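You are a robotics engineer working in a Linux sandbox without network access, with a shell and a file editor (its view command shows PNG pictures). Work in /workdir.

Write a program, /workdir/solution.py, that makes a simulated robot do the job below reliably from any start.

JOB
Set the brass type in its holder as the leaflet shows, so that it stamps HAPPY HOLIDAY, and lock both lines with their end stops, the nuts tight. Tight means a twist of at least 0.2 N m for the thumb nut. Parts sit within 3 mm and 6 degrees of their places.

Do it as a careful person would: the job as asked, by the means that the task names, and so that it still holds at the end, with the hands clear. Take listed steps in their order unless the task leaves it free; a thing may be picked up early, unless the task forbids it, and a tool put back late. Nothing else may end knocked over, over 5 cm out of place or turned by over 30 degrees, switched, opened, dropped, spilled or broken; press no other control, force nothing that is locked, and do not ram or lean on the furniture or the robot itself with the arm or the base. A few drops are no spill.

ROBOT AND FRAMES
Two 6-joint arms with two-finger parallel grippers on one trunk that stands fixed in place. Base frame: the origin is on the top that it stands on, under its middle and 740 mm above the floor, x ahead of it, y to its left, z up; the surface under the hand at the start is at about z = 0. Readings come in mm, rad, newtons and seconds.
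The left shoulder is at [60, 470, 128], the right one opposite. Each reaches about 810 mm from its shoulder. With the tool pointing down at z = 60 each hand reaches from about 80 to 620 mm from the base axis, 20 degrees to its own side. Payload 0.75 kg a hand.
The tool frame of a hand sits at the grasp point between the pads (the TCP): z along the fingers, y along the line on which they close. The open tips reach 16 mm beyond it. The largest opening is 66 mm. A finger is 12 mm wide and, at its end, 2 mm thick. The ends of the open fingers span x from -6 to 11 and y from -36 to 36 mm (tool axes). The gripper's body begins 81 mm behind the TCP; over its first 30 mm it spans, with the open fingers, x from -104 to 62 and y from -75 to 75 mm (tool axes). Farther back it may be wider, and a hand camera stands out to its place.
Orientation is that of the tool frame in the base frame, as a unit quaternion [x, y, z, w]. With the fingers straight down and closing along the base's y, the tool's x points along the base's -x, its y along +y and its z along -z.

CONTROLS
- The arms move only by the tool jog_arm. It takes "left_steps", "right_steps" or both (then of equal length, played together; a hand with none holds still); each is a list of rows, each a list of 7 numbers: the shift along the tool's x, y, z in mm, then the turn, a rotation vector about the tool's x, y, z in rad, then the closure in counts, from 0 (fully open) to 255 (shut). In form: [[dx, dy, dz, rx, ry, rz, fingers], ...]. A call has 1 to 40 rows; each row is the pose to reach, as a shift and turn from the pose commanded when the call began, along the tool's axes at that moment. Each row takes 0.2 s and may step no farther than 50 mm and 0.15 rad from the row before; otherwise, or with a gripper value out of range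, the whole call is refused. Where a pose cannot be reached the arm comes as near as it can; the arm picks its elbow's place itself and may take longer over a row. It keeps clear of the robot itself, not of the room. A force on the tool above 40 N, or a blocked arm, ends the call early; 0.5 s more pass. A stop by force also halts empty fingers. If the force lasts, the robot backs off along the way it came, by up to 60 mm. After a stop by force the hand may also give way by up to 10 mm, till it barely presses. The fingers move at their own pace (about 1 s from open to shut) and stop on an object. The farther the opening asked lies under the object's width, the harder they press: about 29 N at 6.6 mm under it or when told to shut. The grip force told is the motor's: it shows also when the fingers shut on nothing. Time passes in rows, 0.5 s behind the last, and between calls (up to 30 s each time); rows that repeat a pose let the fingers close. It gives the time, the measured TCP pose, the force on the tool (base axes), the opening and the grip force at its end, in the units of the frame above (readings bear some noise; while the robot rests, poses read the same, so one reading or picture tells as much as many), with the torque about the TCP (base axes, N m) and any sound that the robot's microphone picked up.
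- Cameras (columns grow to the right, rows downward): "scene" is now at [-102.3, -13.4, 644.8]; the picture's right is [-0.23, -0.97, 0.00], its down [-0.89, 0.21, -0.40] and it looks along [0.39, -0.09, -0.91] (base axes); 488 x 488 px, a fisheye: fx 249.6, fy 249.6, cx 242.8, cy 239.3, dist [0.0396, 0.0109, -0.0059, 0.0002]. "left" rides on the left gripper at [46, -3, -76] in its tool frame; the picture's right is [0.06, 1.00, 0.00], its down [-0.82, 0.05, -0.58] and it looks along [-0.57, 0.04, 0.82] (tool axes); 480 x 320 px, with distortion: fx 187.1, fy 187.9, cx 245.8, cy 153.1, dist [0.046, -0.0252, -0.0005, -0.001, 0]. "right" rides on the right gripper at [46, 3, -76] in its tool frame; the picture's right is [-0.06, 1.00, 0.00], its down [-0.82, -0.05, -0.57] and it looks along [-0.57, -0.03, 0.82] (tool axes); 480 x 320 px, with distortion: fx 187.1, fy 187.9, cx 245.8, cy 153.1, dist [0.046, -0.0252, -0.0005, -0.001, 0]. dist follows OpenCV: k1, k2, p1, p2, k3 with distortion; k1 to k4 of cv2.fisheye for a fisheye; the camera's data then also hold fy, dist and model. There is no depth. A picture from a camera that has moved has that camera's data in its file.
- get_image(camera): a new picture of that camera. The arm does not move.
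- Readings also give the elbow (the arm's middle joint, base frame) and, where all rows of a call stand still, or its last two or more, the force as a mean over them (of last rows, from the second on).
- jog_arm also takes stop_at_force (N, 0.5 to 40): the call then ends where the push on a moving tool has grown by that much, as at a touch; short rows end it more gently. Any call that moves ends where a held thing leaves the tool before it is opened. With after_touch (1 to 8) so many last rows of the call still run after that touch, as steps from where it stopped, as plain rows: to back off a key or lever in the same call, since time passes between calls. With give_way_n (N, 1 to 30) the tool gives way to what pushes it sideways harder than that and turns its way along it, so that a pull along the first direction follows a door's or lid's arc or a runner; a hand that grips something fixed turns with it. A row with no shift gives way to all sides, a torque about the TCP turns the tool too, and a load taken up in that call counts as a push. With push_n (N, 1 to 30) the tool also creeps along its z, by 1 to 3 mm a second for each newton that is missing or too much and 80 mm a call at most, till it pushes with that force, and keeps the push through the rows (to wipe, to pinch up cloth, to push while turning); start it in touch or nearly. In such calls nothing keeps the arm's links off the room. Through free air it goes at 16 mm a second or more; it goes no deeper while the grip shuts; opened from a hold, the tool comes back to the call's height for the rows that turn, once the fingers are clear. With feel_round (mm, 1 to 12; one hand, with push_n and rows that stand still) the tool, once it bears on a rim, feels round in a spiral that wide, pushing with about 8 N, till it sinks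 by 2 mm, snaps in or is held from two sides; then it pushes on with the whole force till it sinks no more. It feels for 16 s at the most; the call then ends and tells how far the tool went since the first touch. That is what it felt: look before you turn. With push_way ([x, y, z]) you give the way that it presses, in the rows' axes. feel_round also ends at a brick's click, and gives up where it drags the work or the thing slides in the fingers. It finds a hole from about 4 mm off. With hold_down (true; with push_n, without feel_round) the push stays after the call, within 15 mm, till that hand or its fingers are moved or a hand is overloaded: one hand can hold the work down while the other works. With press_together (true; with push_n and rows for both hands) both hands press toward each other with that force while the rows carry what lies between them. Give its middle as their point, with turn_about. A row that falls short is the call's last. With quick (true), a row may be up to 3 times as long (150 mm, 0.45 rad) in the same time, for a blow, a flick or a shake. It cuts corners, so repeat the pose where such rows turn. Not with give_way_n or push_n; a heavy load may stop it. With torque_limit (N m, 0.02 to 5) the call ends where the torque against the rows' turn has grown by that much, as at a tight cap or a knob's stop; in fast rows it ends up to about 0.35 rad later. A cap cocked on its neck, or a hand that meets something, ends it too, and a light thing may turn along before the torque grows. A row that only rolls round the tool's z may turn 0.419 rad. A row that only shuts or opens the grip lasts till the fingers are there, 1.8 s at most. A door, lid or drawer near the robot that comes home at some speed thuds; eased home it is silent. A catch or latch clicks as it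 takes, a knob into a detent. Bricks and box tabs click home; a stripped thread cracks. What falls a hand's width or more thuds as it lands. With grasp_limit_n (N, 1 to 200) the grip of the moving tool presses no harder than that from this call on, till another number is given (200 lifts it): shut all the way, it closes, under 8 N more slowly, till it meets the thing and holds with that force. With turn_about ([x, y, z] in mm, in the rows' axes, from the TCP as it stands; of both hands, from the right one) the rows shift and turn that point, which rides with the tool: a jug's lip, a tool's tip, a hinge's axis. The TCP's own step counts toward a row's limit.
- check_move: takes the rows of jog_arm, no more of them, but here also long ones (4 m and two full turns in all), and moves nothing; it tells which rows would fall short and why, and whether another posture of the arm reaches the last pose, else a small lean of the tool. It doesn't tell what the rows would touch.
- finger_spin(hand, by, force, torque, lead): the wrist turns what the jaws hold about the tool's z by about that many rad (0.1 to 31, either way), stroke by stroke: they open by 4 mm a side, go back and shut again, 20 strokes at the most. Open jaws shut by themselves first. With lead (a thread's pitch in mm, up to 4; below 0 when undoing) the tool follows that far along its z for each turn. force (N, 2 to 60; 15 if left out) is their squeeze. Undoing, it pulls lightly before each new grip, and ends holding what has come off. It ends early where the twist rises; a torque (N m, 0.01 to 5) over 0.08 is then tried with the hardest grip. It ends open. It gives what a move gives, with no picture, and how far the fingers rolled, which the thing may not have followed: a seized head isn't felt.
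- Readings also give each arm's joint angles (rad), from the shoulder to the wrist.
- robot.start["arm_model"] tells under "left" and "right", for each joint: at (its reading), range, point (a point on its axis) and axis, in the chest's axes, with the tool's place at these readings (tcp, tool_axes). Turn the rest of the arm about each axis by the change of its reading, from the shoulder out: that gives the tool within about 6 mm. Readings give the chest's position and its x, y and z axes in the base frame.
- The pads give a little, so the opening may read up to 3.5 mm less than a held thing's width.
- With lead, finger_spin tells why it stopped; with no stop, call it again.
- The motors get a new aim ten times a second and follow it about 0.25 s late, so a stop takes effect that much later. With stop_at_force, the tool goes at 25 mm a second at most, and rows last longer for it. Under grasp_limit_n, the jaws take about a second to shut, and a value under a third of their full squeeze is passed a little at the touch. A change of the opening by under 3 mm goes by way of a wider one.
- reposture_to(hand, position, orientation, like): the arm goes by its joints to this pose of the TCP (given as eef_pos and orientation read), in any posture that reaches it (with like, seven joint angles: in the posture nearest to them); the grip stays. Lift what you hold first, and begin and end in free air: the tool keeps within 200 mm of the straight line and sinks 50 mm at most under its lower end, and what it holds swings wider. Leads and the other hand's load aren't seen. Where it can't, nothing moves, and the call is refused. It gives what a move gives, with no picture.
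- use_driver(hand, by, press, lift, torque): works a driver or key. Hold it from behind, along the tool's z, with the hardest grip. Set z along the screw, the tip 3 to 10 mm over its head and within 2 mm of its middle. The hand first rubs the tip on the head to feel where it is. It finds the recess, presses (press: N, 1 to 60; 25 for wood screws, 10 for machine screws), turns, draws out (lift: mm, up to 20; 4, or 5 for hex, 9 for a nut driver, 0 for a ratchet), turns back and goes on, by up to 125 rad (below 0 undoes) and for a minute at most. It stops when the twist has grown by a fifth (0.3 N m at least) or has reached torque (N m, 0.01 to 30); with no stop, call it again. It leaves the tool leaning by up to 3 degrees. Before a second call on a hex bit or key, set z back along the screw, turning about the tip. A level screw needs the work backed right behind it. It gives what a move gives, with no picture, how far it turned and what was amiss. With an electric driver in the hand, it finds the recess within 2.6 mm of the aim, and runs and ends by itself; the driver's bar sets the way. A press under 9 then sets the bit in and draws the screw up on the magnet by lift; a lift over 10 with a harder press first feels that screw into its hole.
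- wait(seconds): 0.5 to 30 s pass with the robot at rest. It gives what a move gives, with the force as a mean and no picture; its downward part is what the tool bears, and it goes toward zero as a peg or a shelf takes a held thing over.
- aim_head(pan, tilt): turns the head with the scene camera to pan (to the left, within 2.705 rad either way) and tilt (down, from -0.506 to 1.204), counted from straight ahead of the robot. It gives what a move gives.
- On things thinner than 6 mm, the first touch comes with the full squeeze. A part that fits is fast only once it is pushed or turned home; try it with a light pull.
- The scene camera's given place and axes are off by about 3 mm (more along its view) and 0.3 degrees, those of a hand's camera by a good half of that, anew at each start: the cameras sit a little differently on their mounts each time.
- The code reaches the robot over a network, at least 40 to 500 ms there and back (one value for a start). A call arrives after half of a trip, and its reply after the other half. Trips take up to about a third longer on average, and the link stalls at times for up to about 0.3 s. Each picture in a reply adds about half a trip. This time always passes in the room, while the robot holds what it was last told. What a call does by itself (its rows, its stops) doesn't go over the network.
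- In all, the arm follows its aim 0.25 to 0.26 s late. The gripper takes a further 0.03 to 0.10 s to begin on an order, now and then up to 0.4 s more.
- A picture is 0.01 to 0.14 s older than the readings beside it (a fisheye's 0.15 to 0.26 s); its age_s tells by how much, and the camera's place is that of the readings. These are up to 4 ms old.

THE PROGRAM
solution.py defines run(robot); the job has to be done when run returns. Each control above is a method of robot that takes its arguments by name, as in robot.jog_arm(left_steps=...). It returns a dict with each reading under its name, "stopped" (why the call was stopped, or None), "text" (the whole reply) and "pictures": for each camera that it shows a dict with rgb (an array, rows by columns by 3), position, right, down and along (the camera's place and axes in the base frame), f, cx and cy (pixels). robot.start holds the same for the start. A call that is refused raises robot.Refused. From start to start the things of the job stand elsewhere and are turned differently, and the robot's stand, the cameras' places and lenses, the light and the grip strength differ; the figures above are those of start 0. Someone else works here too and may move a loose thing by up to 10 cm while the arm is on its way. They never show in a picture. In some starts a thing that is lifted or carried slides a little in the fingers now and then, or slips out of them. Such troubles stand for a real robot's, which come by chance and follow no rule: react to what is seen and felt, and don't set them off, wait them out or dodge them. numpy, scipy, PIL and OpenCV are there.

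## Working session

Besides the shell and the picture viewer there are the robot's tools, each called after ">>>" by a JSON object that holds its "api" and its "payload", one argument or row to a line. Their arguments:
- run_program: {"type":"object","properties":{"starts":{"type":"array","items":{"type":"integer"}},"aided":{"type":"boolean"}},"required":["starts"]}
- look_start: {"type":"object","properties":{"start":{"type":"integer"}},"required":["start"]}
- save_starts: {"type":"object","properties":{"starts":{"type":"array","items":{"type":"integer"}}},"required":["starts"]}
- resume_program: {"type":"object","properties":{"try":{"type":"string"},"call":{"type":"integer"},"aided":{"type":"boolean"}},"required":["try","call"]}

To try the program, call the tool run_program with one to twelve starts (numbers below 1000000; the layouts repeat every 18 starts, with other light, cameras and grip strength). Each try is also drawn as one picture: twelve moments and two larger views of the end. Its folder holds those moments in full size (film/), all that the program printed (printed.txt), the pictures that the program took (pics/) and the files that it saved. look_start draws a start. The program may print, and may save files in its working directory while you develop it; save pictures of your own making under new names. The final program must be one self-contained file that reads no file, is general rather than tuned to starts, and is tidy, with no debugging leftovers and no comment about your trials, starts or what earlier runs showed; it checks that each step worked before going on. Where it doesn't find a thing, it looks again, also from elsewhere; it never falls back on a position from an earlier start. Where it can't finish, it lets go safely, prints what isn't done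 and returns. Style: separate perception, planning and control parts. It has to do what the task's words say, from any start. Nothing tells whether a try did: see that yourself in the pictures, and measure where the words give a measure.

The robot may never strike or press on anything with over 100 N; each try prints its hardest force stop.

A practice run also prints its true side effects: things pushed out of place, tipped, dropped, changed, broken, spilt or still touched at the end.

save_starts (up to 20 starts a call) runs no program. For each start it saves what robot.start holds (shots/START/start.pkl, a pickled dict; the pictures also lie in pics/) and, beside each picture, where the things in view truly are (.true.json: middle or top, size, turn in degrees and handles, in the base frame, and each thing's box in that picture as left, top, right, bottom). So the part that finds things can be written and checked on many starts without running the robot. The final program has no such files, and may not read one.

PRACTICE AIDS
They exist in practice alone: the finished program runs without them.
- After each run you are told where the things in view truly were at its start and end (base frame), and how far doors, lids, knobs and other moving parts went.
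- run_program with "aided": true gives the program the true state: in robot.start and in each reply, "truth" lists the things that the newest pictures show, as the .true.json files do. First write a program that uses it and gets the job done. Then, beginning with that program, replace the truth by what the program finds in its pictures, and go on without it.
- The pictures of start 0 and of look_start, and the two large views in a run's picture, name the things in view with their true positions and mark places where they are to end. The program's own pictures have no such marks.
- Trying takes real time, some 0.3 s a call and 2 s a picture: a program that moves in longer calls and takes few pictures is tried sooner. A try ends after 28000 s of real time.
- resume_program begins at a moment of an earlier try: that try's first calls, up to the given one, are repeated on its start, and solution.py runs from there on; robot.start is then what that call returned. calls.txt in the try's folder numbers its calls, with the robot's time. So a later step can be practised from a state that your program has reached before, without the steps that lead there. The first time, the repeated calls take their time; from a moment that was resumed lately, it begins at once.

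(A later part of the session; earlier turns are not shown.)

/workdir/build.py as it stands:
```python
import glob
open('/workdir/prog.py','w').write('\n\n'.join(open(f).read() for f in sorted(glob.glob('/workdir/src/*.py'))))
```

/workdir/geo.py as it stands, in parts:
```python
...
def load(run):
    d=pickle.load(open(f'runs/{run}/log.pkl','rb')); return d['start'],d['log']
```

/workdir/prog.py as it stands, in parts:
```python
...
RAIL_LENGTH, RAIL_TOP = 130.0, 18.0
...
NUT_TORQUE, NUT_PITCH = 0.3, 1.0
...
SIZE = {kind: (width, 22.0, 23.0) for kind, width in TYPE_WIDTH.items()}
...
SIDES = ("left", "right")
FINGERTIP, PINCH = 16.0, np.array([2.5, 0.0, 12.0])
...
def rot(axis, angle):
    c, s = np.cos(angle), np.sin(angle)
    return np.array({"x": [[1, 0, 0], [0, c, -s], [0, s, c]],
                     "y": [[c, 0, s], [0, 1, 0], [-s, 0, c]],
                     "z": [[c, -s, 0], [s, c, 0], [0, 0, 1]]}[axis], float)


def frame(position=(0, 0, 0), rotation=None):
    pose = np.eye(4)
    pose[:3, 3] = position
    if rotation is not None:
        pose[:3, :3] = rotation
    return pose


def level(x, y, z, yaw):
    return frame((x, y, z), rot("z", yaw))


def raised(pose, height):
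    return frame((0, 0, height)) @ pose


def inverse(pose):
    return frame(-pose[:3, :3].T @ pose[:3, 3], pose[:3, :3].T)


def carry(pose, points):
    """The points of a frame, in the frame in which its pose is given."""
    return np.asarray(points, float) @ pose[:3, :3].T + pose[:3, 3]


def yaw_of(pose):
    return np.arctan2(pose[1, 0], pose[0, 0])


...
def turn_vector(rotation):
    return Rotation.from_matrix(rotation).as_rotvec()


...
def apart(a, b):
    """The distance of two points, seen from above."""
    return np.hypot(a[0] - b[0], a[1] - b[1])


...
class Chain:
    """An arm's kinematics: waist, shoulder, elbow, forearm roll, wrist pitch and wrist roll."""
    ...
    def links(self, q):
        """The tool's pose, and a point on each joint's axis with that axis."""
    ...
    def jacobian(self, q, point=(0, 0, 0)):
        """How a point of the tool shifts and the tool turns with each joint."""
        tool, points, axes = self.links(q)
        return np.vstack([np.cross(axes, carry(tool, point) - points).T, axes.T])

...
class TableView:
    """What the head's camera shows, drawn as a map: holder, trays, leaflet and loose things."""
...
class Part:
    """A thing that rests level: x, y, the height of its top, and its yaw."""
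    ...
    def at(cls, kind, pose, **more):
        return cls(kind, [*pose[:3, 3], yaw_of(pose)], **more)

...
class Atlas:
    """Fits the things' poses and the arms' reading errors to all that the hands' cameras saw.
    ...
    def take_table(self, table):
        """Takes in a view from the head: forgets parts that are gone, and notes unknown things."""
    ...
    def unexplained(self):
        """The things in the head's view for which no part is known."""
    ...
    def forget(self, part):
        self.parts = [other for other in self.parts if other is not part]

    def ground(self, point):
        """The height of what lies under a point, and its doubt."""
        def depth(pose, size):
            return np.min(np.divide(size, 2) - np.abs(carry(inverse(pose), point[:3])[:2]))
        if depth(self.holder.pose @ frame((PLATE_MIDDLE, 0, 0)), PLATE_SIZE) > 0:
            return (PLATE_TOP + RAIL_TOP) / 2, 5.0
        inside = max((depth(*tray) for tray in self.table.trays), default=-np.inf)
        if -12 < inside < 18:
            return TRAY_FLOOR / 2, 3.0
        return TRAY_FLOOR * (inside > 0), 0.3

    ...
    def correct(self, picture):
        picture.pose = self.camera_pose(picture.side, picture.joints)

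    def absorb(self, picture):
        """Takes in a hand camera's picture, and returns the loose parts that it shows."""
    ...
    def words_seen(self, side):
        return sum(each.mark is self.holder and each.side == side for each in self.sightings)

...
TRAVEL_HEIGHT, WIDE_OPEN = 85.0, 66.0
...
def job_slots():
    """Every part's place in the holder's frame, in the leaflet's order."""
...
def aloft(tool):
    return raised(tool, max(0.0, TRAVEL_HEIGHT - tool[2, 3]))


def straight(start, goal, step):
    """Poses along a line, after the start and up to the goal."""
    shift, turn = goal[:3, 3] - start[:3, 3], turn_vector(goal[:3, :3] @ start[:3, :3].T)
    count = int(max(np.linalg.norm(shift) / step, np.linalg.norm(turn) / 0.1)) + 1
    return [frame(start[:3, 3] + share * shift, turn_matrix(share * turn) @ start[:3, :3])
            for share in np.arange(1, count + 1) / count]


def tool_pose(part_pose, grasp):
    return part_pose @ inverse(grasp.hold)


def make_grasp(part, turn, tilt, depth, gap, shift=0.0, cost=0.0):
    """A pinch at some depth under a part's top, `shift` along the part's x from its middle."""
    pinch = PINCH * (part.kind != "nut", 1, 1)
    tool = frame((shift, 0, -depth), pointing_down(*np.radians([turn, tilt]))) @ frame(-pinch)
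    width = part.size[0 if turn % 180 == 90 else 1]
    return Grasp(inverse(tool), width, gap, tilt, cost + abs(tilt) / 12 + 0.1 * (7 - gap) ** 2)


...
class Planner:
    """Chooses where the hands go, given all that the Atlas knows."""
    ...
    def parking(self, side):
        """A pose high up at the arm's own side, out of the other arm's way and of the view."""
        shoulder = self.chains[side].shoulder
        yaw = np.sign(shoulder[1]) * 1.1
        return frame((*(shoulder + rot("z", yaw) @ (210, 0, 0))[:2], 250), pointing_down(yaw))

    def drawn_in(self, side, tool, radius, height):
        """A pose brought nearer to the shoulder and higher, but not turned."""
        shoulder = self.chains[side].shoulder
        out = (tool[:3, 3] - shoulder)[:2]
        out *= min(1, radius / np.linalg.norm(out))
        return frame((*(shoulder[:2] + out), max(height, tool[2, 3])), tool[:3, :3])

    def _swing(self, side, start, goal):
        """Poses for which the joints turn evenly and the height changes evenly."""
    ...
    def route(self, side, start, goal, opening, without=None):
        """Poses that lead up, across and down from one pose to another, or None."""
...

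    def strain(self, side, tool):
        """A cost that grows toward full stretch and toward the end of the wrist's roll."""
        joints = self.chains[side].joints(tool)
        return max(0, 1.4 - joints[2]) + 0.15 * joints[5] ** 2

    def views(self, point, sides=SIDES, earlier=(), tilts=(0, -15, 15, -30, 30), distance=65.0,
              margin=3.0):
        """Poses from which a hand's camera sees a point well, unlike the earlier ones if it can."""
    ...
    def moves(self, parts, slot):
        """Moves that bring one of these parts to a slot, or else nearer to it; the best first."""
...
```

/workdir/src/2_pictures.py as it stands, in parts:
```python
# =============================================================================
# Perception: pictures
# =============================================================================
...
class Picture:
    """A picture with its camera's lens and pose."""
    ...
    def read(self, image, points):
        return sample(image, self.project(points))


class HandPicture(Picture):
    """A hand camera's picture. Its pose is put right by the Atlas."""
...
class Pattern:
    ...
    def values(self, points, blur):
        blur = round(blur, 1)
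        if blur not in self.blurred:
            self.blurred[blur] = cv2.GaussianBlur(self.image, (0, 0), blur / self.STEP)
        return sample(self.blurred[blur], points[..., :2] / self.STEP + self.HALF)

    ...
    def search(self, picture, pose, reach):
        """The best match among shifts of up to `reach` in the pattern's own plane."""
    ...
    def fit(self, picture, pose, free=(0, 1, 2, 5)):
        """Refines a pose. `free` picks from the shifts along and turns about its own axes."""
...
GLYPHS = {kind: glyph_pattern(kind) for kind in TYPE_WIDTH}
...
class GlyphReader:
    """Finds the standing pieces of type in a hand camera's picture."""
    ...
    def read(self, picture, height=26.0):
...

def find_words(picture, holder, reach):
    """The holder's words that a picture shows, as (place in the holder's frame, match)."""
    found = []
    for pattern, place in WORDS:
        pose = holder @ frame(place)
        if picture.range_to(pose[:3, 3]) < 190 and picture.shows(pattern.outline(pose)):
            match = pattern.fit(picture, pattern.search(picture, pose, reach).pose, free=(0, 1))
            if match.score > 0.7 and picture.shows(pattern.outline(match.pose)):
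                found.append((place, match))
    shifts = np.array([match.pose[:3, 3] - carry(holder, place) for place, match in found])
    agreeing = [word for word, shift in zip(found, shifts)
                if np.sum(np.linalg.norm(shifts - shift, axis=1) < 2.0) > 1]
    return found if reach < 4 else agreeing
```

```bash
cd /workdir; head -5 runs/008_start9/calls.txt | cut -c1-200; tail -3 runs/008_start9/calls.txt | cut -c1-200
cat > src/6_arm.py <<'E'
# =============================================================================
# Control: one arm
# =============================================================================

class Mishap(Exception):
    """A step did not work."""


class Arm:
    """Takes a hand to true poses, making up for the arm's reading errors, sag and friction."""

    def __init__(self, robot, side, atlas):
        self.robot, self.side, self.atlas = robot, side, atlas
        self.chain = atlas.chains[side]
        self.extra_lead = np.zeros((3, 6))
        self.closure = 0
        self.joints = self.opening = self.command = None
        self.command_known = False
        self._note(robot.start)

    def _note(self, reply):
        joints = np.array(reply[f"{self.side}_joint angles"])[Chain.JOINTS] * self.chain.signs
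        rest = reply[f"{self.side}_eef_pos"] - self.chain.pose(joints)[:3, 3]
        self.joints = joints + np.linalg.pinv(self.chain.jacobian(joints)[:3]) @ rest
        self.opening = reply[f"{self.side}_opening"]

    @property
    def pose(self):
        return self.chain.pose(self.joints + self.atlas.offsets(self.side))

    def _aim(self, joints, way=np.zeros(6, int)):
        """The command that moves each joint to a reading from below (1) or above (-1), or holds it."""
        reach = apart(self.chain.links(joints)[1][3], self.chain.shoulder)
        forward = np.radians([0.25, -0.12, 0.3, 0.42, 0.4, 0.28])
        backward = np.radians([-0.25, -0.004 * reach, -1.1, -0.42, -0.55, -0.28])
        lead = (forward + backward) / 2 + 0.45 * way * (forward - backward)
        return joints + lead + self.extra_lead[way, np.arange(6)]

    def lose_command(self):
        """After a call that ended by itself, the command can only be guessed."""
        self.command, self.command_known = self.chain.pose(self._aim(self.joints)), False

    def pin_command(self):
        """Sets the command anew where the hand is. This needs free air."""
        aim = self._aim(self.joints)
        pose = self.chain.pose(aim)
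        self._note(self.robot.reposture_to(
            hand=self.side, position=pose[:3, 3].tolist(),
            orientation=Rotation.from_matrix(pose[:3, :3]).as_quat().tolist(),
            like=np.insert(aim * self.chain.signs, 2, 0).tolist()))
        self.command, self.command_known = pose, True

    def _play(self, commands):
        while commands:
            steps = [inverse(self.command) @ pose for pose in commands[:40]]
            rows = [[*step[:3, 3].tolist(), *turn_vector(step[:3, :3]).tolist(), self.closure]
                    for step in steps]
            rows = list(itertools.takewhile(lambda row: np.linalg.norm(row[3:6]) < 2.6, rows))
            reply = self.robot.jog_arm(**{f"{self.side}_steps": rows})
            self._note(reply)
            if reply["stopped"] or "approached as far as" in reply["text"]:
                self.lose_command()
                raise Mishap(f"the {self.side} arm stopped: {reply['stopped'] or 'out of reach'}")
            self.command, commands = commands[len(rows) - 1], commands[len(rows):]

    def _drive(self, postures, keep_pressing=False):
        """Goes through postures, and ends in ever shorter steps so as not to overshoot."""
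        steps = np.diff([self.joints, *postures], axis=0)
        ways = np.sign(steps).astype(int) * (np.abs(steps) > 3e-4)
        aims = [self._aim(joints, way) for joints, way in zip(postures, ways)]
        halvings = int(np.clip(np.log2(np.abs(steps[-1]).max() / 8e-4 + 1), 1, 5))
        aims[-1:-1] = [aims[-1] - steps[-1] / 2 ** count for count in range(1, halvings + 1)]
        aims += [aims[-1]] + ([] if keep_pressing else [self._aim(postures[-1])])
        commands = [self.command]
        for aim in aims:
            commands += straight(commands[-1], self.chain.pose(aim), 45)
        self._play(commands[1:])
        return ways[-1]

    def follow(self, path, keep_pressing=False):
        offsets = self.atlas.offsets(self.side)
        self._drive([self.chain.joints(pose) - offsets for pose in path], keep_pressing)

    def go(self, goal, step=12.0, keep_pressing=False):
        self.follow(straight(self.pose, goal, step), keep_pressing)

    def miss(self, goal, point=PINCH):
        """How far a point of the tool is from where a goal has it."""
        return carry(goal, point) - carry(self.pose, point)

    def settle(self, goal, point=PINCH, tolerance=0.35):
        """Brings a point of the tool to its place. Small errors are left to shoulder and wrist."""
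        for _ in range(8):
            miss, twist = self.miss(goal, point), turn_vector(goal[:3, :3] @ self.pose[:3, :3].T)
            if (np.hypot(*miss[:2]) < tolerance and abs(miss[2]) < tolerance + 0.5
                    and abs(twist[2]) < 0.015 and np.hypot(*twist[:2]) < 0.025):
                return
            before = self.joints
            true_joints = before + self.atlas.offsets(self.side)
            change = self.chain.joints(goal) - true_joints
            if np.linalg.norm(miss) < 3 and np.hypot(*twist[:2]) < 0.02:
                slopes = self.chain.jacobian(true_joints, point)[[0, 1, 2, 5]]
                change = np.zeros(6)
                if abs(miss[2]) > tolerance + 0.3:
                    change[1] = miss[2] / slopes[2, 1]
                rest = np.r_[miss, twist[2]] - slopes @ change
                change[3:] = np.linalg.solve(slopes[[0, 1, 3], 3:], rest[[0, 1, 3]])
            way = self._drive([before + change])
            short = np.clip(before + change - self.joints, -0.003, 0.003) * np.abs(way)
            self.extra_lead[way, np.arange(6)] += 0.5 * short
            self.extra_lead = np.clip(self.extra_lead, -0.006, 0.006)

    def relax(self):
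        """Takes the strain out of the arm where it stands."""
        self._drive([self.joints])

    def set_fingers(self, opening):
        closure = round(255 * (1 - np.clip(opening / WIDE_OPEN, 0, 1)))
        if closure != self.closure:
            self.closure = closure
            self._play([self.command] * 2)

    def spin(self, angle, **options):
        """Turns what the fingers hold, stroke by stroke, and tells how that went."""
        reply = self.robot.finger_spin(hand=self.side, by=angle, **options)
        self._note(reply)
        self.closure = round(255 * (1 - min(self.opening / WIDE_OPEN, 1)))
        self.lose_command()
        return reply

    def picture(self):
        data = self.robot.get_image(camera=self.side)["pictures"][self.side]
        picture = HandPicture(data, self.side, self.chain, self.opening)
        self.joints = picture.joints
        self.atlas.correct(picture)
        return picture
E
cat > src/7_job.py <<'E'
# =============================================================================
# Control: the job
# =============================================================================

class Job:
    """Looks, plans and moves, one slot after the other."""

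    def __init__(self, robot):
        self.robot = robot
        self.atlas = Atlas({side: Chain(robot.start, side) for side in SIDES})
        self.planner = Planner(self.atlas)
        self.arms = {side: Arm(robot, side, self.atlas) for side in SIDES}
        self.slots = job_slots()
        self.filled = 0

    # ----- getting about

    def travel(self, side, goal, without=None):
        for other in SIDES:
            if other != side:
                self.park(other)
        arm = self.arms[side]
        path = self.planner.route(side, arm.pose, goal, arm.opening, without)
        if path is None:
            raise Mishap(f"no route for the {side} hand")
        arm.follow(path)

    def park(self, side):
        arm, goal = self.arms[side], self.planner.parking(side)
        if apart(arm.pose[:3, 3], goal[:3, 3]) > 60:
            arm.follow(self.planner.way_home(side, arm.pose))

    def rise(self, side):
        arm = self.arms[side]
        arm.go(aloft(arm.pose))
        if not arm.command_known:
            arm.pin_command()

    # ----- looking

    def look(self, side):
        return self.atlas.absorb(self.arms[side].picture())

    def look_at(self, point, **wishes):
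        """Looks at a point from the best pose that can be reached, and returns that pose."""
        for side, tool in itertools.islice(self.planner.views(point, **wishes), 3):
            try:
                self.travel(side, tool)
            except Mishap:
                self.rise(side)
                continue
            self.look(side)
            return tool
        return None

    def view_table(self):
        for side in SIDES:
            self.park(side)
        for pan, tilt in ((0, 1.0), (0.2, 1.15), (-0.2, 0.85)):
            self.robot.aim_head(pan=pan, tilt=tilt)
            self.robot.wait(seconds=0.5)
            table = TableView(Picture(self.robot.get_image(camera="scene")["pictures"]["scene"]))
            if ((table.holder is not None or self.atlas.holder)
                    and (table.leaflet is not None or self.atlas.leaflet is not None)):
                self.atlas.take_table(table)
                return
        raise Mishap("the holder and the leaflet are not to be seen")

    def calibrate(self, side):
        """Looks at a group of type and at the holder from several sides, to learn an arm's errors."""
        point, earlier = self.planner.practice_point(side), []
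        for tilts, distance, margin in (((0,), 100, 25), ((20,), 90, 20), ((-20,), 75, 12),
                                        ((0, 10), 65, 5)):
            tool = self.look_at(point, sides=[side], earlier=earlier, tilts=tilts,
                                distance=distance, margin=margin)
            earlier += [] if tool is None else [tool]
        earlier = []
        for x in (-65, -40, -90, -65, -65):
            tool = self.look_at(carry(self.atlas.holder.pose, (x, 0, RAIL_TOP)), sides=[side],
                                earlier=earlier)
            earlier += [] if tool is None else [tool]
            if self.atlas.words_seen(side) >= 9:
                break

    def look_at_hints(self):
        """Has a close look at each thing in the head's view that is not known yet."""
        looks = {}
        while hints := [hint for hint in self.atlas.unexplained() if len(looks.get(hint, [])) < 2]:
            hint = min(hints, key=lambda hint: min(apart(hint.state, arm.pose[:3, 3])
                                                   for arm in self.arms.values()))
            earlier = looks.setdefault(hint, [])
            tool = self.look_at(hint.state[:3], earlier=earlier)
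            earlier += [np.eye(4)] * 2 if tool is None else [tool]

    # ----- taking and putting

    def pick(self, move):
        arm, part, grasp = self.arms[move.side], move.part, move.grasp
        turn = inverse(part.pose) @ move.start
        self.travel(move.side, aloft(tool_pose(move.start, grasp)))
        if part.posture == "standing" and part not in self.look(move.side):
            self.atlas.forget(part)
            raise Mishap(f"{part.kind} is not where it was")
        tool = tool_pose(part.pose @ turn, grasp)
        arm.set_fingers(grasp.width + 2 * grasp.gap)
        above = raised(tool, part.state[2] + 10 - carry(tool, PINCH)[2])
        arm.go(above)
        arm.settle(above, tolerance=grasp.gap / 4)
        arm.go(tool, 6)
        arm.settle(tool, tolerance=0.8)
        hold = inverse(arm.pose) @ part.pose @ turn
        arm.set_fingers(0)
        self.atlas.forget(part)
        if not -5 < arm.opening - grasp.width < 1.5:
            raise Mishap(f"the fingers closed to {arm.opening} mm on {part.kind}")
        return grasp._replace(hold=squeezed(hold, grasp.hold))

    def checked_hold(self, move, grasp):
        """The grasp as a new picture shows it."""
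        arm = self.arms[move.side]
        picture = arm.picture()
        if arm.opening < grasp.width - 5:
            raise Mishap(f"{move.part.kind} has slipped out")
        if move.part.posture != "standing":
            return grasp
        match = find_held(picture, move.part.kind, arm.pose @ grasp.hold)
        if match is None:
            return grasp
        return grasp._replace(hold=squeezed(inverse(arm.pose) @ match.pose, grasp.hold))

    def let_go(self, side, opening):
        arm = self.arms[side]
        arm.relax()
        arm.set_fingers(opening)
        self.rise(side)
        arm.set_fingers(WIDE_OPEN)

    def put_down(self, move, grasp):
        arm, part = self.arms[move.side], move.part
        self.travel(move.side, raised(tool_pose(move.goal, grasp), 40))
        grasp = self.checked_hold(move, grasp)
        tool = tool_pose(move.goal, grasp)
        arm.go(raised(tool, 5))
        arm.go(raised(tool, -1.5), 3)
        self.let_go(move.side, grasp.width + 14)
        self.atlas.expect(part.kind, move.goal)
        self.look(move.side)

    def set_type(self, move, grasp, slot):
        arm, size = self.arms[move.side], move.part.size

        def held_at(x, z):
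            return tool_pose(self.atlas.holder.pose @ slot.place @ frame((x, 0, z)), grasp)

        self.travel(move.side, held_at(-7, 16))
        grasp = self.checked_hold(move, grasp)
        foot = carry(grasp.hold, (0, 0, -size[2]))
        arm.go(held_at(-3.5, 8.5), 5)
        arm.settle(held_at(-3.5, 8.5), foot, 0.5)
        arm.go(held_at(-3.5, -1), 3)
        arm.go(held_at(2.5, -1), 2)
        self.let_go(move.side, grasp.width + 8)

    def set_stop(self, move, grasp, slot):
        arm = self.arms[move.side]

        def held_at(x, z):
            return tool_pose(self.atlas.holder.pose @ slot.place @ frame((x, 0, z)), grasp)

        self.travel(move.side, held_at(0, 32))
        grasp = self.checked_hold(move, grasp)
        foot = carry(grasp.hold, (0, 0, -SIZE["stop"][2]))
        arm.go(held_at(0, 20), 5)
        arm.settle(held_at(0, 20), foot, 0.25)
        arm.go(held_at(0, 12), 3)
        arm.go(held_at(0, -2), 3)
        self.let_go(move.side, grasp.width + 8)

    def set_nut(self, move, grasp, slot):
        arm = self.arms[move.side]
        turn = level(0, 0, 0, yaw_of(move.goal) - self.atlas.holder.state[3])

        def held_at(z):
            return tool_pose(self.atlas.holder.pose @ raised(slot.place, z) @ turn, grasp)

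        self.travel(move.side, held_at(22))
        grasp = self.checked_hold(move, grasp)
        foot = carry(grasp.hold, (0, 0, -SIZE["nut"][2]))
        arm.go(held_at(10), 5)
        arm.settle(held_at(10), foot, 0.25)
        arm.go(held_at(6), 2)
        for _ in range(4):
            reply = arm.spin(25, lead=NUT_PITCH, torque=NUT_TORQUE)
            print(reply["stopped"], reply["text"][:400], arm.miss(held_at(0)))
            if reply["stopped"]:
                break
        self.rise(move.side)
        arm.set_fingers(WIDE_OPEN)

    # ----- the whole

    def fill(self, slot):
        for _ in range(8):
            parts = [part for part in self.atlas.parts if part.kind == slot.kind]
            move = next(self.planner.moves(parts, slot), None)
            if move is None:
                raise Mishap(f"no way to bring {slot.kind} to its place")
            grasp = self.pick(move)
            if not move.final:
                self.put_down(move, grasp)
                continue
            {"stop": self.set_stop, "nut": self.set_nut}.get(slot.kind, self.set_type)(
                move, grasp, slot)
            self.atlas.seated.append(Part.at(slot.kind, self.atlas.holder.pose @ slot.place))
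            self.look(move.side)
            return

    def prepare(self):
        for arm in self.arms.values():
            arm.pin_command()
        self.view_table()
        for side in SIDES:
            self.calibrate(side)
        self.look_at_hints()

    def work(self):
        while self.filled < len(self.slots):
            self.fill(self.slots[self.filled])
            self.filled += 1
        for side in SIDES:
            self.park(side)


def run(robot):
    job = Job(robot)
    job.prepare()
    job.work()
E
python3 - <<'E'
p='/workdir/src/5_plan.py'; s=open(p).read()
s=s.replace('''    def strain(self''','''    def way_home(self, side, start):
        """Poses that lead up, straight back toward the shoulder, and round to the parking pose."""
        up, home = aloft(start), self.parking(side)
        path = self.atlas.table and self.route(side, start, home, WIDE_OPEN)
        back = self.drawn_in(side, up, 260, 220)
        return path or straight(start, up, 12) + straight(up, back, 28) + self._swing(side, back, home)

    def practice_point(self, side):
        """The middle of a group of things that an arm reaches with ease."""
        points = np.array([hint.state[:3] for hint in self.atlas.hints if hint.kind == "block"])
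        near = np.linalg.norm(points[:, None] - points, axis=-1) < 95
        reach = np.linalg.norm((points - self.chains[side].shoulder)[:, :2], axis=1)
        best = np.argmax(near.sum(1) - np.maximum(np.abs(reach - 370) - 70, 0) / 30)
        return points[near[best]].mean(0)

    def strain(self''')
s=s.replace('''def make_grasp(''','''def squeezed(hold, planned):
    """A part's pose in the tool once the fingers have centred and squared it."""
    turn = turn_vector(hold[:3, :3] @ planned[:3, :3].T)
    return frame((hold[0, 3], planned[1, 3], hold[2, 3]), rot("y", turn[1]) @ planned[:3, :3])


def make_grasp(''')
open(p,'w').write(s)
p='/workdir/src/4_atlas.py'; s=open(p).read()
s=s.replace('''    def ground(self''','''    def expect(self, kind, pose):
        """Notes that a part has been put down, and should show near a pose."""
        self.hints.append(Part.at("stop" if kind == "stop" else "block", pose))

    def ground(self''')
s=s.replace('''        self.parts = [other for other in self.parts if other is not part]
''','''        self.parts = [other for other in self.parts if other is not part]
        hint = min(self.hints, key=lambda hint: apart(hint.state, part.state), default=None)
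        if hint and apart(hint.state, part.state) < 24:
            self.hints.remove(hint)
''')
open(p,'w').write(s)
p='/workdir/src/2_pictures.py'; s=open(p).read()
s=s.replace('''def find_words(''','''def find_held(picture, kind, pose):
    """A part that is held near a pose, or None."""
    if kind in GLYPHS:
        pattern = GLYPHS[kind]
        match = pattern.fit(picture, pattern.search(picture, pose, 5).pose, free=(0, 1, 2, 4))
        return match if match.score > 0.8 else None
    return None


def find_words(''')
open(p,'w').write(s)
E
cat > dev.py <<'E'
"""Development wrapper: traces to trace.txt, checkpoints for resume_program."""
import sys, os, pickle, time, traceback, json, importlib.util
import numpy as np
np.set_printoptions(suppress=True, linewidth=200, precision=2)
spec = importlib.util.spec_from_file_location('prog', '/workdir/prog.py'); prog = importlib.util.module_from_spec(spec); sys.modules['prog'] = prog; spec.loader.exec_module(prog)
from prog import *
F = None; R = None
def T(*a):
    print('[%d %.0fs]' % (R.n, R.t), *a, file=F, flush=True)
class Proxy:
    def __init__(s, robot): s.r = robot; s.n = 0; s.t = 0; s.start = robot.start; s.Refused = robot.Refused; s.truth = None
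    def __getattr__(s, name):
        f = getattr(s.r, name)
        def call(**kw):
            s.n += 1
            rep = f(**kw); s.t = rep.get('time_s', s.t); s.last = rep
            if rep.get('truth'): s.truth = rep['truth']
            if rep.get('stopped') or name in ('finger_spin',): T('REPLY', name, rep['stopped'], '|', ' / '.join(l for l in rep['text'].split('\n') if not l.startswith(('left', 'right', 'chest', 'head', 'time'))))
            elif 'sound' in rep.get('text', '') or 'heard' in rep.get('text', ''): T('SOUND', [l for l in rep['text'].split('\n') if 'sound' in l or 'heard' in l])
            return rep
        return call
def wrapm(cls, name, before=None, after=None):
    if not hasattr(cls, name): return
    f = getattr(cls, name)
    def g(*a, **k):
        c = before(*a, **k) if before else None
        r = f(*a, **k)
        if after: after(r, c, *a, **k)
        return r
    setattr(cls, name, g)
def d(R_): return np.degrees(turn_vector(R_))
def ps(P): return '%s yaw %.0f' % (P[:3, 3].round(1), np.degrees(yaw_of(P)))
def checkpoint(job, tag):
    saved = job.robot; rd = job.atlas.reader; job.robot = None; job.atlas.reader = None
    for a in job.arms.values(): a.robot = None
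    tb = job.atlas.table
    if tb is not None and not os.path.exists('table_%d.pkl' % id(tb)): pickle.dump(tb, open('table_%d.pkl' % id(tb), 'wb'))
    job.atlas.table = os.path.abspath('table_%d.pkl' % id(tb))
    pickle.dump(job, open('ck_%d.pkl' % R.n, 'wb'))
    job.robot = saved; job.atlas.reader = rd; job.atlas.table = tb
    for a in job.arms.values(): a.robot = saved
    T('=== checkpoint', tag)
def restore(path, robot=None):
    job = pickle.load(open(path, 'rb')); job.robot = robot; job.atlas.reader = GlyphReader(); job.atlas.table = pickle.load(open(job.atlas.table, 'rb'))
    for a in job.arms.values(): a.robot = robot
    return job
def install():
    exec(open('/workdir/hooks.py').read(), globals())
def run(robot):
    global F, R
    F = open('trace.txt', 'w'); R = Proxy(robot); install(); t0 = time.time()
    cfg = json.load(open('/workdir/resume.json')) if os.path.exists('/workdir/resume.json') else {}
    try:
        if robot.start.get('time_s', 0) > 1 and cfg:
            R.n = cfg['call']; job = restore('/workdir/runs/%s/ck_%d.pkl' % (cfg['try'], cfg['call']), R)
            exec(cfg.get('code', 'job.work()'), globals(), dict(job=job, robot=R))
        else:
            pickle.dump(robot.start, open('start.pkl', 'wb')); prog.run(R)
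    except Exception:
        T(traceback.format_exc()); print(traceback.format_exc()[-500:])
    print('calls', R.n, 'sim %.0f' % R.t, 'real %.0f' % (time.time() - t0))
E
cat > hooks.py <<'E'
wrapm(Job, 'fill', before=lambda job, slot: checkpoint(job, '%d %s' % (job.slots.index(slot) if 0 else job.filled, slot.kind)))
wrapm(Job, 'pick', before=lambda job, m: T('pick', m.side, m.part.kind, m.part.posture, ps(m.start), 'tilt', m.grasp.tilt, 'gap', m.grasp.gap, 'cost %.1f' % m.grasp.cost, 'final' if m.final else 'relay ' + ps(m.goal)),
      after=lambda g, c, job, m: T('  held opening', job.arms[m.side].opening, 'hold-plan', g.hold[:3, 3] - m.grasp.hold[:3, 3], d(g.hold[:3, :3] @ m.grasp.hold[:3, :3].T)))
wrapm(Arm, 'settle', before=lambda a, goal, point=PINCH, tolerance=.35: (R.n, a.miss(goal, point)),
      after=lambda r, c, a, goal, point=PINCH, tolerance=.35: T('  settle', c[1], '->', a.miss(goal, point), d(goal[:3, :3] @ a.pose[:3, :3].T), 'n', R.n - c[0]))
wrapm(Arm, 'go', after=lambda r, c, a, goal, *x, **k: T('  go z %.1f miss(holder axes)' % goal[2, 3], a.miss(goal) @ a.atlas.holder.pose[:3, :3], d(goal[:3, :3] @ a.pose[:3, :3].T), 'F', R.last.get(a.side + '_contact_force'), 'op', a.opening) if goal[2, 3] < 84 else None)
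def _pic(p, c, a):
    T('  picture', a.side, ps(a.pose))
    pickle.dump((p.side, p.opening, p.pose, p.joints, a.pose), open('pic_%d.pkl' % R.n, 'wb'))
wrapm(Arm, 'picture', after=_pic)
wrapm(Atlas, 'absorb', after=lambda r, c, A, p: T('  seen', ''.join(q.kind if len(q.kind) == 1 else '(%s)' % q.kind for q in r), 'parts', len(A.parts), 'unexpl', len(A.unexplained()), 'words', A.words_seen(p.side), 'off', np.degrees(A.offsets(p.side)), A.errors[p.side][6:9], 'holder', A.holder.state[:2], '%.2f' % np.degrees(A.holder.state[3])))
def _held(m, c, pic, kind, pose, *a):
    T('  in hand', None if m is None else ('%.2f' % m.score, (inverse(pose) @ m.pose)[:3, 3], d((inverse(pose) @ m.pose)[:3, :3])))
wrapm(prog, 'find_held', after=_held)
_mi = Mishap.__init__
def _mishap(s, *a):
    _mi(s, *a); T('MISHAP', *a)
Mishap.__init__ = _mishap
E
cat > solution.py <<'E'
import sys
sys.path.insert(0, '/workdir')
from dev import run
E
python3 build.py; python3 -c "import dev"; echo ok
```

```text
1 2.8 s reposture_to
2 4.6 s reposture_to
3 4.7 s check_move
4 4.8 s check_move
5 4.9 s check_move
86 17.2 s get_image
87 19.5 s reposture_to
88 19.6 s get_image
ok
```

>>> {"api": "run_program", "payload": {
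  "starts": [1],
  "aided": true
}}

```text
start 1: the program ran to its end; ended at 792 s after 269 calls; force stops 0; side effects: none; picture: runs/009_start1/film.png
truly, at the start (base frame, mm): brass star type middle [453.0, 134.0, 12.0], turned -134.0 degrees; brass type letter h middle [401.0, 322.0, 17.0], turned 77.0 degrees; brass type letter a middle [354.0, -91.0, 17.0], turned -89.0 degrees; brass type letter p middle [176.0, 355.0, 12.0], turned 103.0 degrees; brass type letter p middle [124.0, 138.0, 12.0], turned -97.0 degrees; brass type letter y middle [355.0, -187.0, 17.0], turned -89.0 degrees; brass star type middle [247.0, 444.0, 12.0], turned -2.0 degrees; brass type letter h middle [329.0, 433.0, 17.0], turned -89.0 degrees; brass type letter o middle [583.0, -217.0, 12.0], turned 146.0 degrees; brass type letter l middle [292.0, 168.0, 12.0], turned 43.0 degrees; brass type letter i middle [168.0, -67.0, 12.0], turned -23.0 degrees; brass type letter d middle [452.0, 349.0, 12.0], turned 159.0 degrees; brass type letter a middle [410.0, -90.0, 17.0], turned -89.0 degrees; brass type letter y middle [411.0, -186.0, 17.0], turned -89.0 degrees; end stop middle [155.0, 201.0, 5.0], turned -114.0 degrees; end stop middle [250.0, -6.0, 5.0], turned -126.0 degrees
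truly, at the end (base frame, mm): brass star type middle [452.0, 130.0, 7.0], turned 52.0 degrees; brass type letter a middle [415.0, 59.0, 30.0], turned -83.0 degrees; brass type letter p middle [395.0, 92.0, 24.0], turned -90.0 degrees; brass type letter p middle [399.0, 74.0, 46.0], turned -83.0 degrees; brass type letter y middle [355.0, -187.0, 17.0], turned -89.0 degrees; brass star type middle [397.0, 34.0, 22.0], turned 179.0 degrees; brass type letter h middle [329.0, 433.0, 17.0], turned -89.0 degrees; brass type letter o middle [583.0, -217.0, 12.0], turned 146.0 degrees; brass type letter l middle [292.0, 168.0, 12.0], turned 43.0 degrees; brass type letter i middle [168.0, -67.0, 12.0], turned -23.0 degrees; brass type letter d middle [452.0, 349.0, 12.0], turned 159.0 degrees; brass type letter a middle [410.0, -90.0, 17.0], turned -89.0 degrees; brass type letter y middle [395.0, 111.0, 24.0], turned -90.0 degrees; end stop middle [155.0, 201.0, 5.0], turned -114.0 degrees; end stop middle [250.0, -6.0, 5.0], turned -126.0 degrees; thumb nut middle [201.0, 96.0, 6.0], turned -100.0 degrees
ts for pose in path], keep_pressing)
    ~~~~~~~~~~~^^^^^^^^^^^^^^^^^^^^^^^^^^^^^^^^^^^^^^^^^^^^^^^^^^^^^^^^^^^^^^^^^^^^^
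  File "/workdir/prog.py", line 1280, in _drive
    self._play(commands[1:])
    ~~~~~~~~~~^^^^^^^^^^^^^^
  File "/workdir/prog.py", line 1266, in _play
    raise Mishap(f"the {self.side} arm stopped: {reply['stopped'] or 'out of reach'}")
prog.Mishap: the left arm stopped: stopped in row 9 (left hand): the held thing left the tool; the commanded pose is now the measured one

calls 269 sim 792 real 710
```

```bash
cd /workdir; cut -c1-210 runs/009_start1/trace.txt | grep -v "picture" | head -120
```

```text
[12 39s]   seen P parts 1 unexpl 19 words 0 off [-0.   -0.03 -0.02  0.    0.03 -0.  ] [-0.    0.   -0.01] holder [368.68  25.3 ] -89.24
[15 50s]   seen LP(nut) parts 3 unexpl 17 words 0 off [ 0.01  0.06 -0.27 -2.55 -1.88 -0.74] [-0.76 -0.23 -0.15] holder [368.68  25.3 ] -89.24
[18 68s]   seen P(nut) parts 4 unexpl 16 words 0 off [ 0.01 -0.07 -0.28 -2.79 -1.2  -0.42] [-1.28 -0.47 -0.15] holder [368.68  25.3 ] -89.24
[21 79s]   seen P(stop)(nut)(nut) parts 5 unexpl 15 words 0 off [ 0.01 -0.52 -0.04 -2.7  -1.35 -1.89] [-1.37 -0.64  0.17] holder [368.68  25.3 ] -89.24
[23 84s]   seen  parts 5 unexpl 15 words 4 off [ 0.71 -0.33  0.01 -2.72 -1.18 -2.32] [-1.64 -0.68  0.2 ] holder [371.99  21.05] -91.58
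[26 94s]   seen * parts 6 unexpl 14 words 8 off [ 0.71  0.21 -0.69 -2.75 -0.77 -2.14] [-1.26 -0.38  0.33] holder [372.43  20.68] -91.68
[29 112s]   seen L parts 6 unexpl 14 words 12 off [ 0.56 -0.06 -0.22 -2.9  -1.04 -3.45] [-0.89 -1.01  0.17] holder [371.52  20.08] -90.37
[33 138s]   seen NYA parts 9 unexpl 11 words 0 off [ 0.01  0.17  0.13 -0.79  0.71 -0.  ] [-0.    0.    0.02] holder [371.52  20.08] -90.37
[36 149s]   seen ANAY parts 10 unexpl 10 words 0 off [-0.    0.19 -0.15  0.12  1.09  0.25] [-0.53  0.48 -0.07] holder [371.52  20.08] -90.37
[39 167s]   seen YNA parts 10 unexpl 10 words 0 off [-0.    0.05 -0.08 -0.35  1.66 -0.49] [-0.62  1.08 -0.3 ] holder [371.52  20.08] -90.37
[42 182s]   seen NYA parts 11 unexpl 9 words 0 off [-0.    0.11 -0.16 -0.29  1.86 -1.47] [-0.7   0.87 -0.24] holder [371.52  20.08] -90.37
[44 189s]   seen  parts 11 unexpl 9 words 4 off [-0.61  0.24 -0.29 -0.31  2.02 -2.  ] [-0.77  0.85 -0.3 ] holder [371.31  20.  ] -90.39
[47 202s]   seen AA parts 11 unexpl 9 words 7 off [-0.58  0.33 -0.4  -0.3   2.08 -1.65] [-0.94  0.58 -0.08] holder [370.83  20.1 ] -90.56
[51 225s]   seen  parts 11 unexpl 9 words 10 off [-0.58  0.29 -0.37 -0.33  2.1  -1.62] [-0.89  0.61  0.06] holder [370.77  20.08] -90.57
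[54 238s]   seen A parts 11 unexpl 9 words 10 off [-0.57  0.27 -0.34 -0.32  2.1  -1.57] [-0.91  0.74  0.03] holder [370.67  20.05] -90.60
[59 260s]   seen  parts 11 unexpl 9 words 12 off [ 0.48 -0.08 -0.15 -2.87 -1.05 -3.39] [-0.88 -0.92  0.07] holder [370.67  20.05] -90.60
[64 282s]   seen I parts 12 unexpl 8 words 10 off [-0.57  0.27 -0.34 -0.32  2.1  -1.56] [-0.91  0.74  0.05] holder [370.65  20.04] -90.60
[68 299s]   seen H* parts 14 unexpl 6 words 12 off [ 0.48 -0.09 -0.14 -2.86 -1.05 -3.39] [-0.87 -0.92  0.1 ] holder [370.65  20.04] -90.60
[70 304s]   seen P* parts 15 unexpl 5 words 12 off [ 0.54 -0.11 -0.21 -2.91 -1.14 -3.34] [-0.8  -0.84  0.78] holder [371.36  19.55] -90.62
[72 308s]   seen EL parts 16 unexpl 4 words 12 off [ 0.53 -0.19 -0.09 -2.89 -1.22 -3.23] [-0.65 -0.75  0.76] holder [371.19  19.71] -90.69
[74 311s]   seen HE parts 17 unexpl 3 words 12 off [ 0.53 -0.19 -0.1  -2.89 -1.23 -3.22] [-0.65 -0.75  0.83] holder [371.23  19.68] -90.69
[76 314s]   seen DEH parts 18 unexpl 2 words 12 off [ 0.53 -0.19 -0.1  -2.89 -1.24 -3.21] [-0.61 -0.83  0.97] holder [371.27  19.64] -90.70
[79 328s]   seen O parts 19 unexpl 1 words 10 off [-0.65  0.27 -0.34 -0.32  2.1  -1.56] [-0.9   0.74  0.07] holder [371.31  19.61] -90.70
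[79 328s] === checkpoint 0 *
[79 328s] pick left * standing [252.7 441.5  23. ] yaw -3 tilt 0 gap 7 cost 0.0 final
[82 342s]   seen *H parts 19 unexpl 1 words 12 off [ 0.54 -0.19 -0.11 -2.89 -1.25 -3.2 ] [-0.6  -0.82  1.02] holder [371.35  19.58] -90.71
[84 347s]   go z 45.0 miss(holder axes) [0.01 0.38 0.58] [0.09 0.05 0.24] F [-4.2, 0.6, -1.2] op 35.8
[84 347s]   settle [ 0.38 -0.02  0.58] -> [ 0.38 -0.02  0.58] [0.09 0.05 0.24] n 0
[85 349s]   go z 26.5 miss(holder axes) [-0.03  0.29 -0.09] [-0.05  0.31 -0.09] F [-4.1, 1.4, -1.0] op 35.8
[85 349s]   settle [ 0.29  0.03 -0.09] -> [ 0.29  0.03 -0.09] [-0.05  0.31 -0.09] n 0
[86 351s]   held opening 21.1 hold-plan [-0.34  0.    0.1 ] [0.   0.31 0.  ]
[88 358s]   in hand ('0.94', array([-0.75, -0.06,  2.85]), array([ 0.  , 17.37,  0.  ]))
[89 361s]   go z 44.7 miss(holder axes) [2.35 0.13 3.68] [-0.52 -0.18 -0.01] F [-0.4, -0.1, -2.1] op 21.1
[93 369s]   settle [ 0.14 -2.46  3.65] -> [0.41 0.05 0.37] [ 0.06 -0.17 -0.2 ] n 4
[94 371s]   go z 35.2 miss(holder axes) [ 0.08 -0.82 -6.65] [ 0.31  0.26 -0.1 ] F [-3.9, 5.6, 6.5] op 21.1
[95 374s]   go z 35.2 miss(holder axes) [ 0.23 -4.17 -8.48] [ 0.43  0.7  -0.19] F [2.5, -0.3, 8.2] op 21.1
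[100 381s]   seen A parts 18 unexpl 1 words 12 off [ 0.47 -0.32 -0.02 -2.87 -1.31 -3.22] [-0.42 -0.77  1.43] holder [370.97  19.3 ] -90.72
[100 381s] === checkpoint 1 H
[100 381s] pick left H standing [404.6 317.3  28.9] yaw -103 tilt 0 gap 7 cost 0.0 final
[102 386s]   seen DEH parts 18 unexpl 1 words 12 off [ 0.47 -0.33  0.   -2.86 -1.31 -3.22] [-0.4  -0.74  1.49] holder [370.95  19.34] -90.72
[104 391s]   go z 50.9 miss(holder axes) [-0.08  0.25  1.82] [-0.1  -0.08  0.24] F [3.5, -2.2, -0.7] op 36.2
[104 391s]   settle [0.25 0.08 1.82] -> [0.25 0.08 1.82] [-0.1  -0.08  0.24] n 0
[105 394s]   go z 32.4 miss(holder axes) [-0.4   0.43  1.09] [ 0.08 -0.18 -0.08] F [1.5, -1.0, -1.0] op 36.2
[105 394s]   settle [0.44 0.39 1.09] -> [0.44 0.39 1.09] [ 0.08 -0.18 -0.08] n 0
[106 395s]   held opening 21.4 hold-plan [ 0.46  0.   -1.09] [0.   0.12 0.  ]
[108 401s]   in hand ('0.83', array([ 1.17,  0.2 , -1.95]), array([0.  , 2.07, 0.  ]))
[109 404s]   go z 48.0 miss(holder axes) [-2.27  1.18 -8.81] [0.74 0.33 0.19] F [-8.9, 9.7, 2.0] op 21.4
[117 421s]   settle [ 1.13  2.46 -8.82] -> [ 3.15  5.59 -7.72] [0.85 0.55 0.45] n 8
[118 424s]   go z 38.5 miss(holder axes) [ -6.91   3.61 -14.08] [1.4  0.7  0.57] F [-3.0, 1.3, 13.5] op 21.1
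[119 427s]   go z 38.5 miss(holder axes) [ -3.65  -1.65 -14.83] [1.04 1.04 0.21] F [-2.2, 2.2, 11.8] op 21.2
[124 435s]   seen A parts 17 unexpl 1 words 13 off [ 0.45 -0.3  -0.04 -2.9  -1.3  -3.19] [-0.27 -0.81  1.43] holder [370.8  19. ] -90.73
[124 435s] === checkpoint 2 A
[124 435s] pick left A standing [353.1 -94.2  27.9] yaw -90 tilt -24 gap 7 cost 2.0 final
[126 439s]   seen NAA parts 17 unexpl 1 words 13 off [ 0.43 -0.36 -0.01 -2.89 -1.36 -3.2 ] [-0.25 -0.89  1.5 ] holder [370.75  18.75] -90.76
[128 444s]   go z 50.0 miss(holder axes) [ 3.35 -0.41  9.93] [-0.85 -0.52 -0.03] F [-0.1, 0.2, -2.4] op 36.0
[129 446s]   settle [-0.46 -3.34  9.93] -> [ 0.96  1.22 -1.02] [0.03 0.12 0.41] n 1
[130 448s]   go z 31.5 miss(holder axes) [ 3.74 -1.1   8.16] [-0.75 -0.35 -0.36] F [4.0, -7.3, -1.9] op 36.0
[136 460s]   settle [-1.15 -3.73  8.16] -> [-0.    0.25 -0.99] [-0.01 -0.02  0.05] n 6
[137 462s]   held opening 21.1 hold-plan [0.63 0.   0.8 ] [ 0.   -0.01  0.  ]
[139 466s]   in hand ('0.85', array([ 1.5 ,  0.11, -1.85]), array([ 0.  , -1.38, -0.  ]))
[140 469s]   go z 50.0 miss(holder axes) [ -0.11  -8.75 -10.71] [ 1.15  1.2  -0.7 ] F [6.0, -4.3, 7.5] op 21.1
[148 487s]   settle [ -9.13   0.57 -10.74] -> [-10.01  -2.52  -9.59] [ 0.96  1.05 -0.98] n 8
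[149 490s]   go z 40.5 miss(holder axes) [  0.39 -12.44 -16.71] [ 1.87  1.65 -1.4 ] F [0.5, 1.8, 9.8] op 21.2
[150 494s]   go z 40.5 miss(holder axes) [  3.19 -14.08  -8.54] [ 0.77  1.44 -0.84] F [6.5, -2.8, 2.7] op 21.2
[155 501s]   seen  parts 16 unexpl 1 words 13 off [ 0.43 -0.36 -0.01 -2.89 -1.36 -3.2 ] [-0.25 -0.89  1.5 ] holder [370.75  18.75] -90.76
[155 501s] === checkpoint 3 P
[155 501s] pick left P standing [125.9 135.8  22.9] yaw -97 tilt 0 gap 7 cost 0.0 final
[157 506s]   seen P(nut) parts 16 unexpl 1 words 13 off [ 0.42 -0.31 -0.1  -2.87 -1.32 -3.21] [-0.25 -0.84  1.43] holder [370.92  18.6 ] -90.78
[159 511s]   go z 44.8 miss(holder axes) [3.05 1.22 4.04] [-0.77 -0.2   0.31] F [0.2, 1.0, -3.5] op 35.9
[161 516s]   settle [ 1.18 -3.06  4.04] -> [ 0.3  -1.08 -1.04] [-0.07 -0.4   0.08] n 2
[162 518s]   go z 26.3 miss(holder axes) [3.02 2.35 4.56] [-0.78 -0.06  0.41] F [-0.7, 1.4, -3.7] op 35.9
[163 520s]   settle [ 2.31 -3.05  4.56] -> [-0.64 -0.38 -1.09] [ 0.06  0.11 -0.23] n 1
[164 522s]   held opening 21.1 hold-plan [-0.46  0.    1.09] [0.   0.05 0.  ]
[166 527s]   in hand ('0.90', array([ 0.99,  0.42, -3.06]), array([-0.  , -3.65, -0.  ]))
[167 530s]   go z 51.2 miss(holder axes) [  0.32  -4.2  -10.58] [0.79 0.84 0.11] F [5.7, -4.2, 11.3] op 21.1
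[175 548s]   settle [ -4.48  -0.   -10.62] -> [-2.7   1.49 -9.56] [0.94 0.7  0.01] n 8
[176 550s]   go z 41.7 miss(holder axes) [ -1.48  -2.6  -13.81] [ 1.19  1.13 -0.09] F [-3.1, 3.9, 12.3] op 21.1
[177 554s]   go z 41.7 miss(holder axes) [  0.12  -4.56 -13.61] [ 0.83  0.78 -0.22] F [0.0, 1.5, 12.0] op 21.1
[182 561s]   seen  parts 15 unexpl 1 words 16 off [ 0.43 -0.29 -0.15 -2.88 -1.3  -3.2 ] [-0.21 -0.89  1.5 ] holder [371.04  18.45] -90.79
[182 561s] === checkpoint 4 P
[182 561s] pick left P standing [181.3 351.9  23. ] yaw 103 tilt 0 gap 7 cost 0.0 final
[184 566s]   seen P parts 15 unexpl 1 words 16 off [ 0.43 -0.29 -0.15 -2.88 -1.3  -3.2 ] [-0.21 -0.89  1.51] holder [371.04  18.45] -90.79
[186 571s]   go z 45.0 miss(holder axes) [2.   2.77 2.95] [-0.56 -0.3   0.55] F [-0.1, -1.5, -4.9] op 36.2
[187 573s]   settle [ 2.74 -2.03  2.95] -> [-0.28  0.32 -0.54] [ 0.11 -0.06 -0.22] n 1
[188 576s]   go z 26.5 miss(holder axes) [1.48 2.8  2.95] [-0.37 -0.25  0.08] F [0.5, -0.1, -5.9] op 36.2
[190 581s]   settle [ 2.78 -1.52  2.95] -> [-0.33  0.52 -1.03] [0.18 0.   0.  ] n 2
[191 582s]   held opening 20.9 hold-plan [0.55 0.   1.02] [0.   0.18 0.  ]
[194 597s]   in hand ('0.84', array([ 2.13, -0.11, -0.56]), array([  0.  , -10.09,  -0.  ]))
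[195 600s]   go z 49.7 miss(holder axes) [0.97 0.45 5.14] [-0.43 -0.37 -0.21] F [-0.3, -1.1, -2.4] op 20.9
[197 604s]   settle [ 0.52 -1.11  5.17] -> [-0.06  0.37 -0.25] [0.14 0.04 0.01] n 2
[198 607s]   go z 40.2 miss(holder axes) [ 1.4  -0.25 -4.  ] [-0.    0.07 -0.13] F [-2.9, 4.1, 5.7] op 20.9
[199 609s]   go z 40.2 miss(holder axes) [ 3.79 -0.43 -3.78] [-0.38 -0.21 -0.58] F [-2.8, 4.7, 7.0] op 20.9
[204 617s]   seen  parts 14 unexpl 1 words 19 off [ 0.42 -0.29 -0.11 -2.88 -1.35 -3.21] [-0.18 -0.88  1.32] holder [371.01  18.44] -90.78
[204 617s] === checkpoint 5 Y
[204 617s] pick right Y standing [ 408.8 -191.    28. ] yaw -90 tilt 0 gap 7 cost 0.0 relay [180.  40.  23.] yaw 90
[208 637s]   seen YY parts 14 unexpl 1 words 10 off [-0.7   0.33 -0.34 -0.31  2.21 -1.52] [-1.01  0.73 -0.32] holder [371.11  18.54] -90.78
[210 642s]   go z 50.0 miss(holder axes) [-0.66  1.25  0.55] [ 0.02 -0.13  0.1 ] F [-4.4, -2.5, -2.5] op 36.1
[210 642s]   settle [1.26 0.64 0.55] -> [1.26 0.64 0.55] [ 0.02 -0.13  0.1 ] n 0
[211 645s]   go z 31.5 miss(holder axes) [-1.43  0.97  1.38] [ 0.31 -0.09 -0.17] F [-3.6, -2.7, -1.9] op 36.1
[212 647s]   settle [0.99 1.41 1.38] -> [-0.41 -0.59  0.65] [-0.22  0.32 -0.27] n 1
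[213 648s]   held opening 21.3 hold-plan [-0.56  0.   -0.65] [ 0.   -0.22  0.  ]
[216 664s]   in hand ('0.93', array([ 1.84,  0.4 , -1.82]), array([ 0.  ,  9.73, -0.  ]))
[217 666s]   go z 32.5 miss(holder axes) [-1.15 -0.24  3.82] [ 0.27 -0.18 -0.11] F [0.4, 1.2, -2.9] op 21.3
[218 669s]   go z 26.0 miss(holder axes) [-0.18 -1.3  -0.43] [-0.03  0.09  0.06] F [1.4, 3.9, 1.3] op 21.3
[223 676s]   seen Y(nut) parts 14 unexpl 1 words 10 off [-0.69  0.33 -0.36 -0.3   2.2  -1.56] [-1.03  0.72 -0.27] holder [371.14  18.74] -90.75
[223 676s] pick left Y standing [181.2  43.7  23. ] yaw 90 tilt 0 gap 7 cost 0.0 final
[228 699s]   seen IY parts 14 unexpl 1 words 19 off [ 0.39 -0.31 -0.06 -2.88 -1.38 -3.19] [-0.07 -0.89  1.21] holder [370.69  18.36] -90.81
[230 704s]   go z 45.2 miss(holder axes) [ 3.78 -0.62  6.24] [-0.99 -0.19 -0.33] F [-0.4, 2.4, -3.8] op 36.2
[232 708s]   settle [-0.67 -3.77  6.24] -> [ 0.08 -1.49  0.38] [-0.57  0.5  -0.14] n 2
[233 711s]   go z 26.7 miss(holder axes) [1.76 0.95 4.19] [-0.75 -0.36 -0.  ] F [-1.9, 2.9, -3.4] op 36.2
[236 718s]   settle [ 0.93 -1.77  4.19] -> [-0.12 -0.52 -0.51] [-0.27  0.02 -0.24] n 3
[237 719s]   held opening 21.1 hold-plan [-0.48  0.    0.51] [ 0.   -0.27  0.  ]
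[240 734s]   in hand ('0.91', array([-1.51, -0.85, -5.55]), array([ -0. , -11.5,   0. ]))
[241 737s]   go z 53.1 miss(holder axes) [1.64 0.44 5.93] [-0.45 -0.57 -0.09] F [4.4, -4.7, -1.9] op 21.1
[245 744s]   settle [ 0.62 -1.81  5.92] -> [-0.42  0.21  0.88] [0.17 0.24 0.07] n 4
[246 746s]   go z 43.6 miss(holder axes) [1.78 0.45 1.1 ] [-0.12 -0.16 -0.26] F [-1.5, 1.3, 2.3] op 21.1
[247 749s]   go z 43.6 miss(holder axes) [ 2.89 -0.18  0.94] [-0.51 -0.2  -0.35] F [-1.7, 1.3, 3.7] op 21.1
[252 757s]   seen  parts 13 unexpl 1 words 22 off [ 0.39 -0.31 -0.03 -2.87 -1.42 -3.21] [-0.03 -0.91  1.07] holder [370.69  18.38] -90.79
[252 757s] === checkpoint 6 *
[252 757s] pick left * standing [456.3 129.2  23. ] yaw 44 tilt 0 gap 7 cost 0.0 final
```

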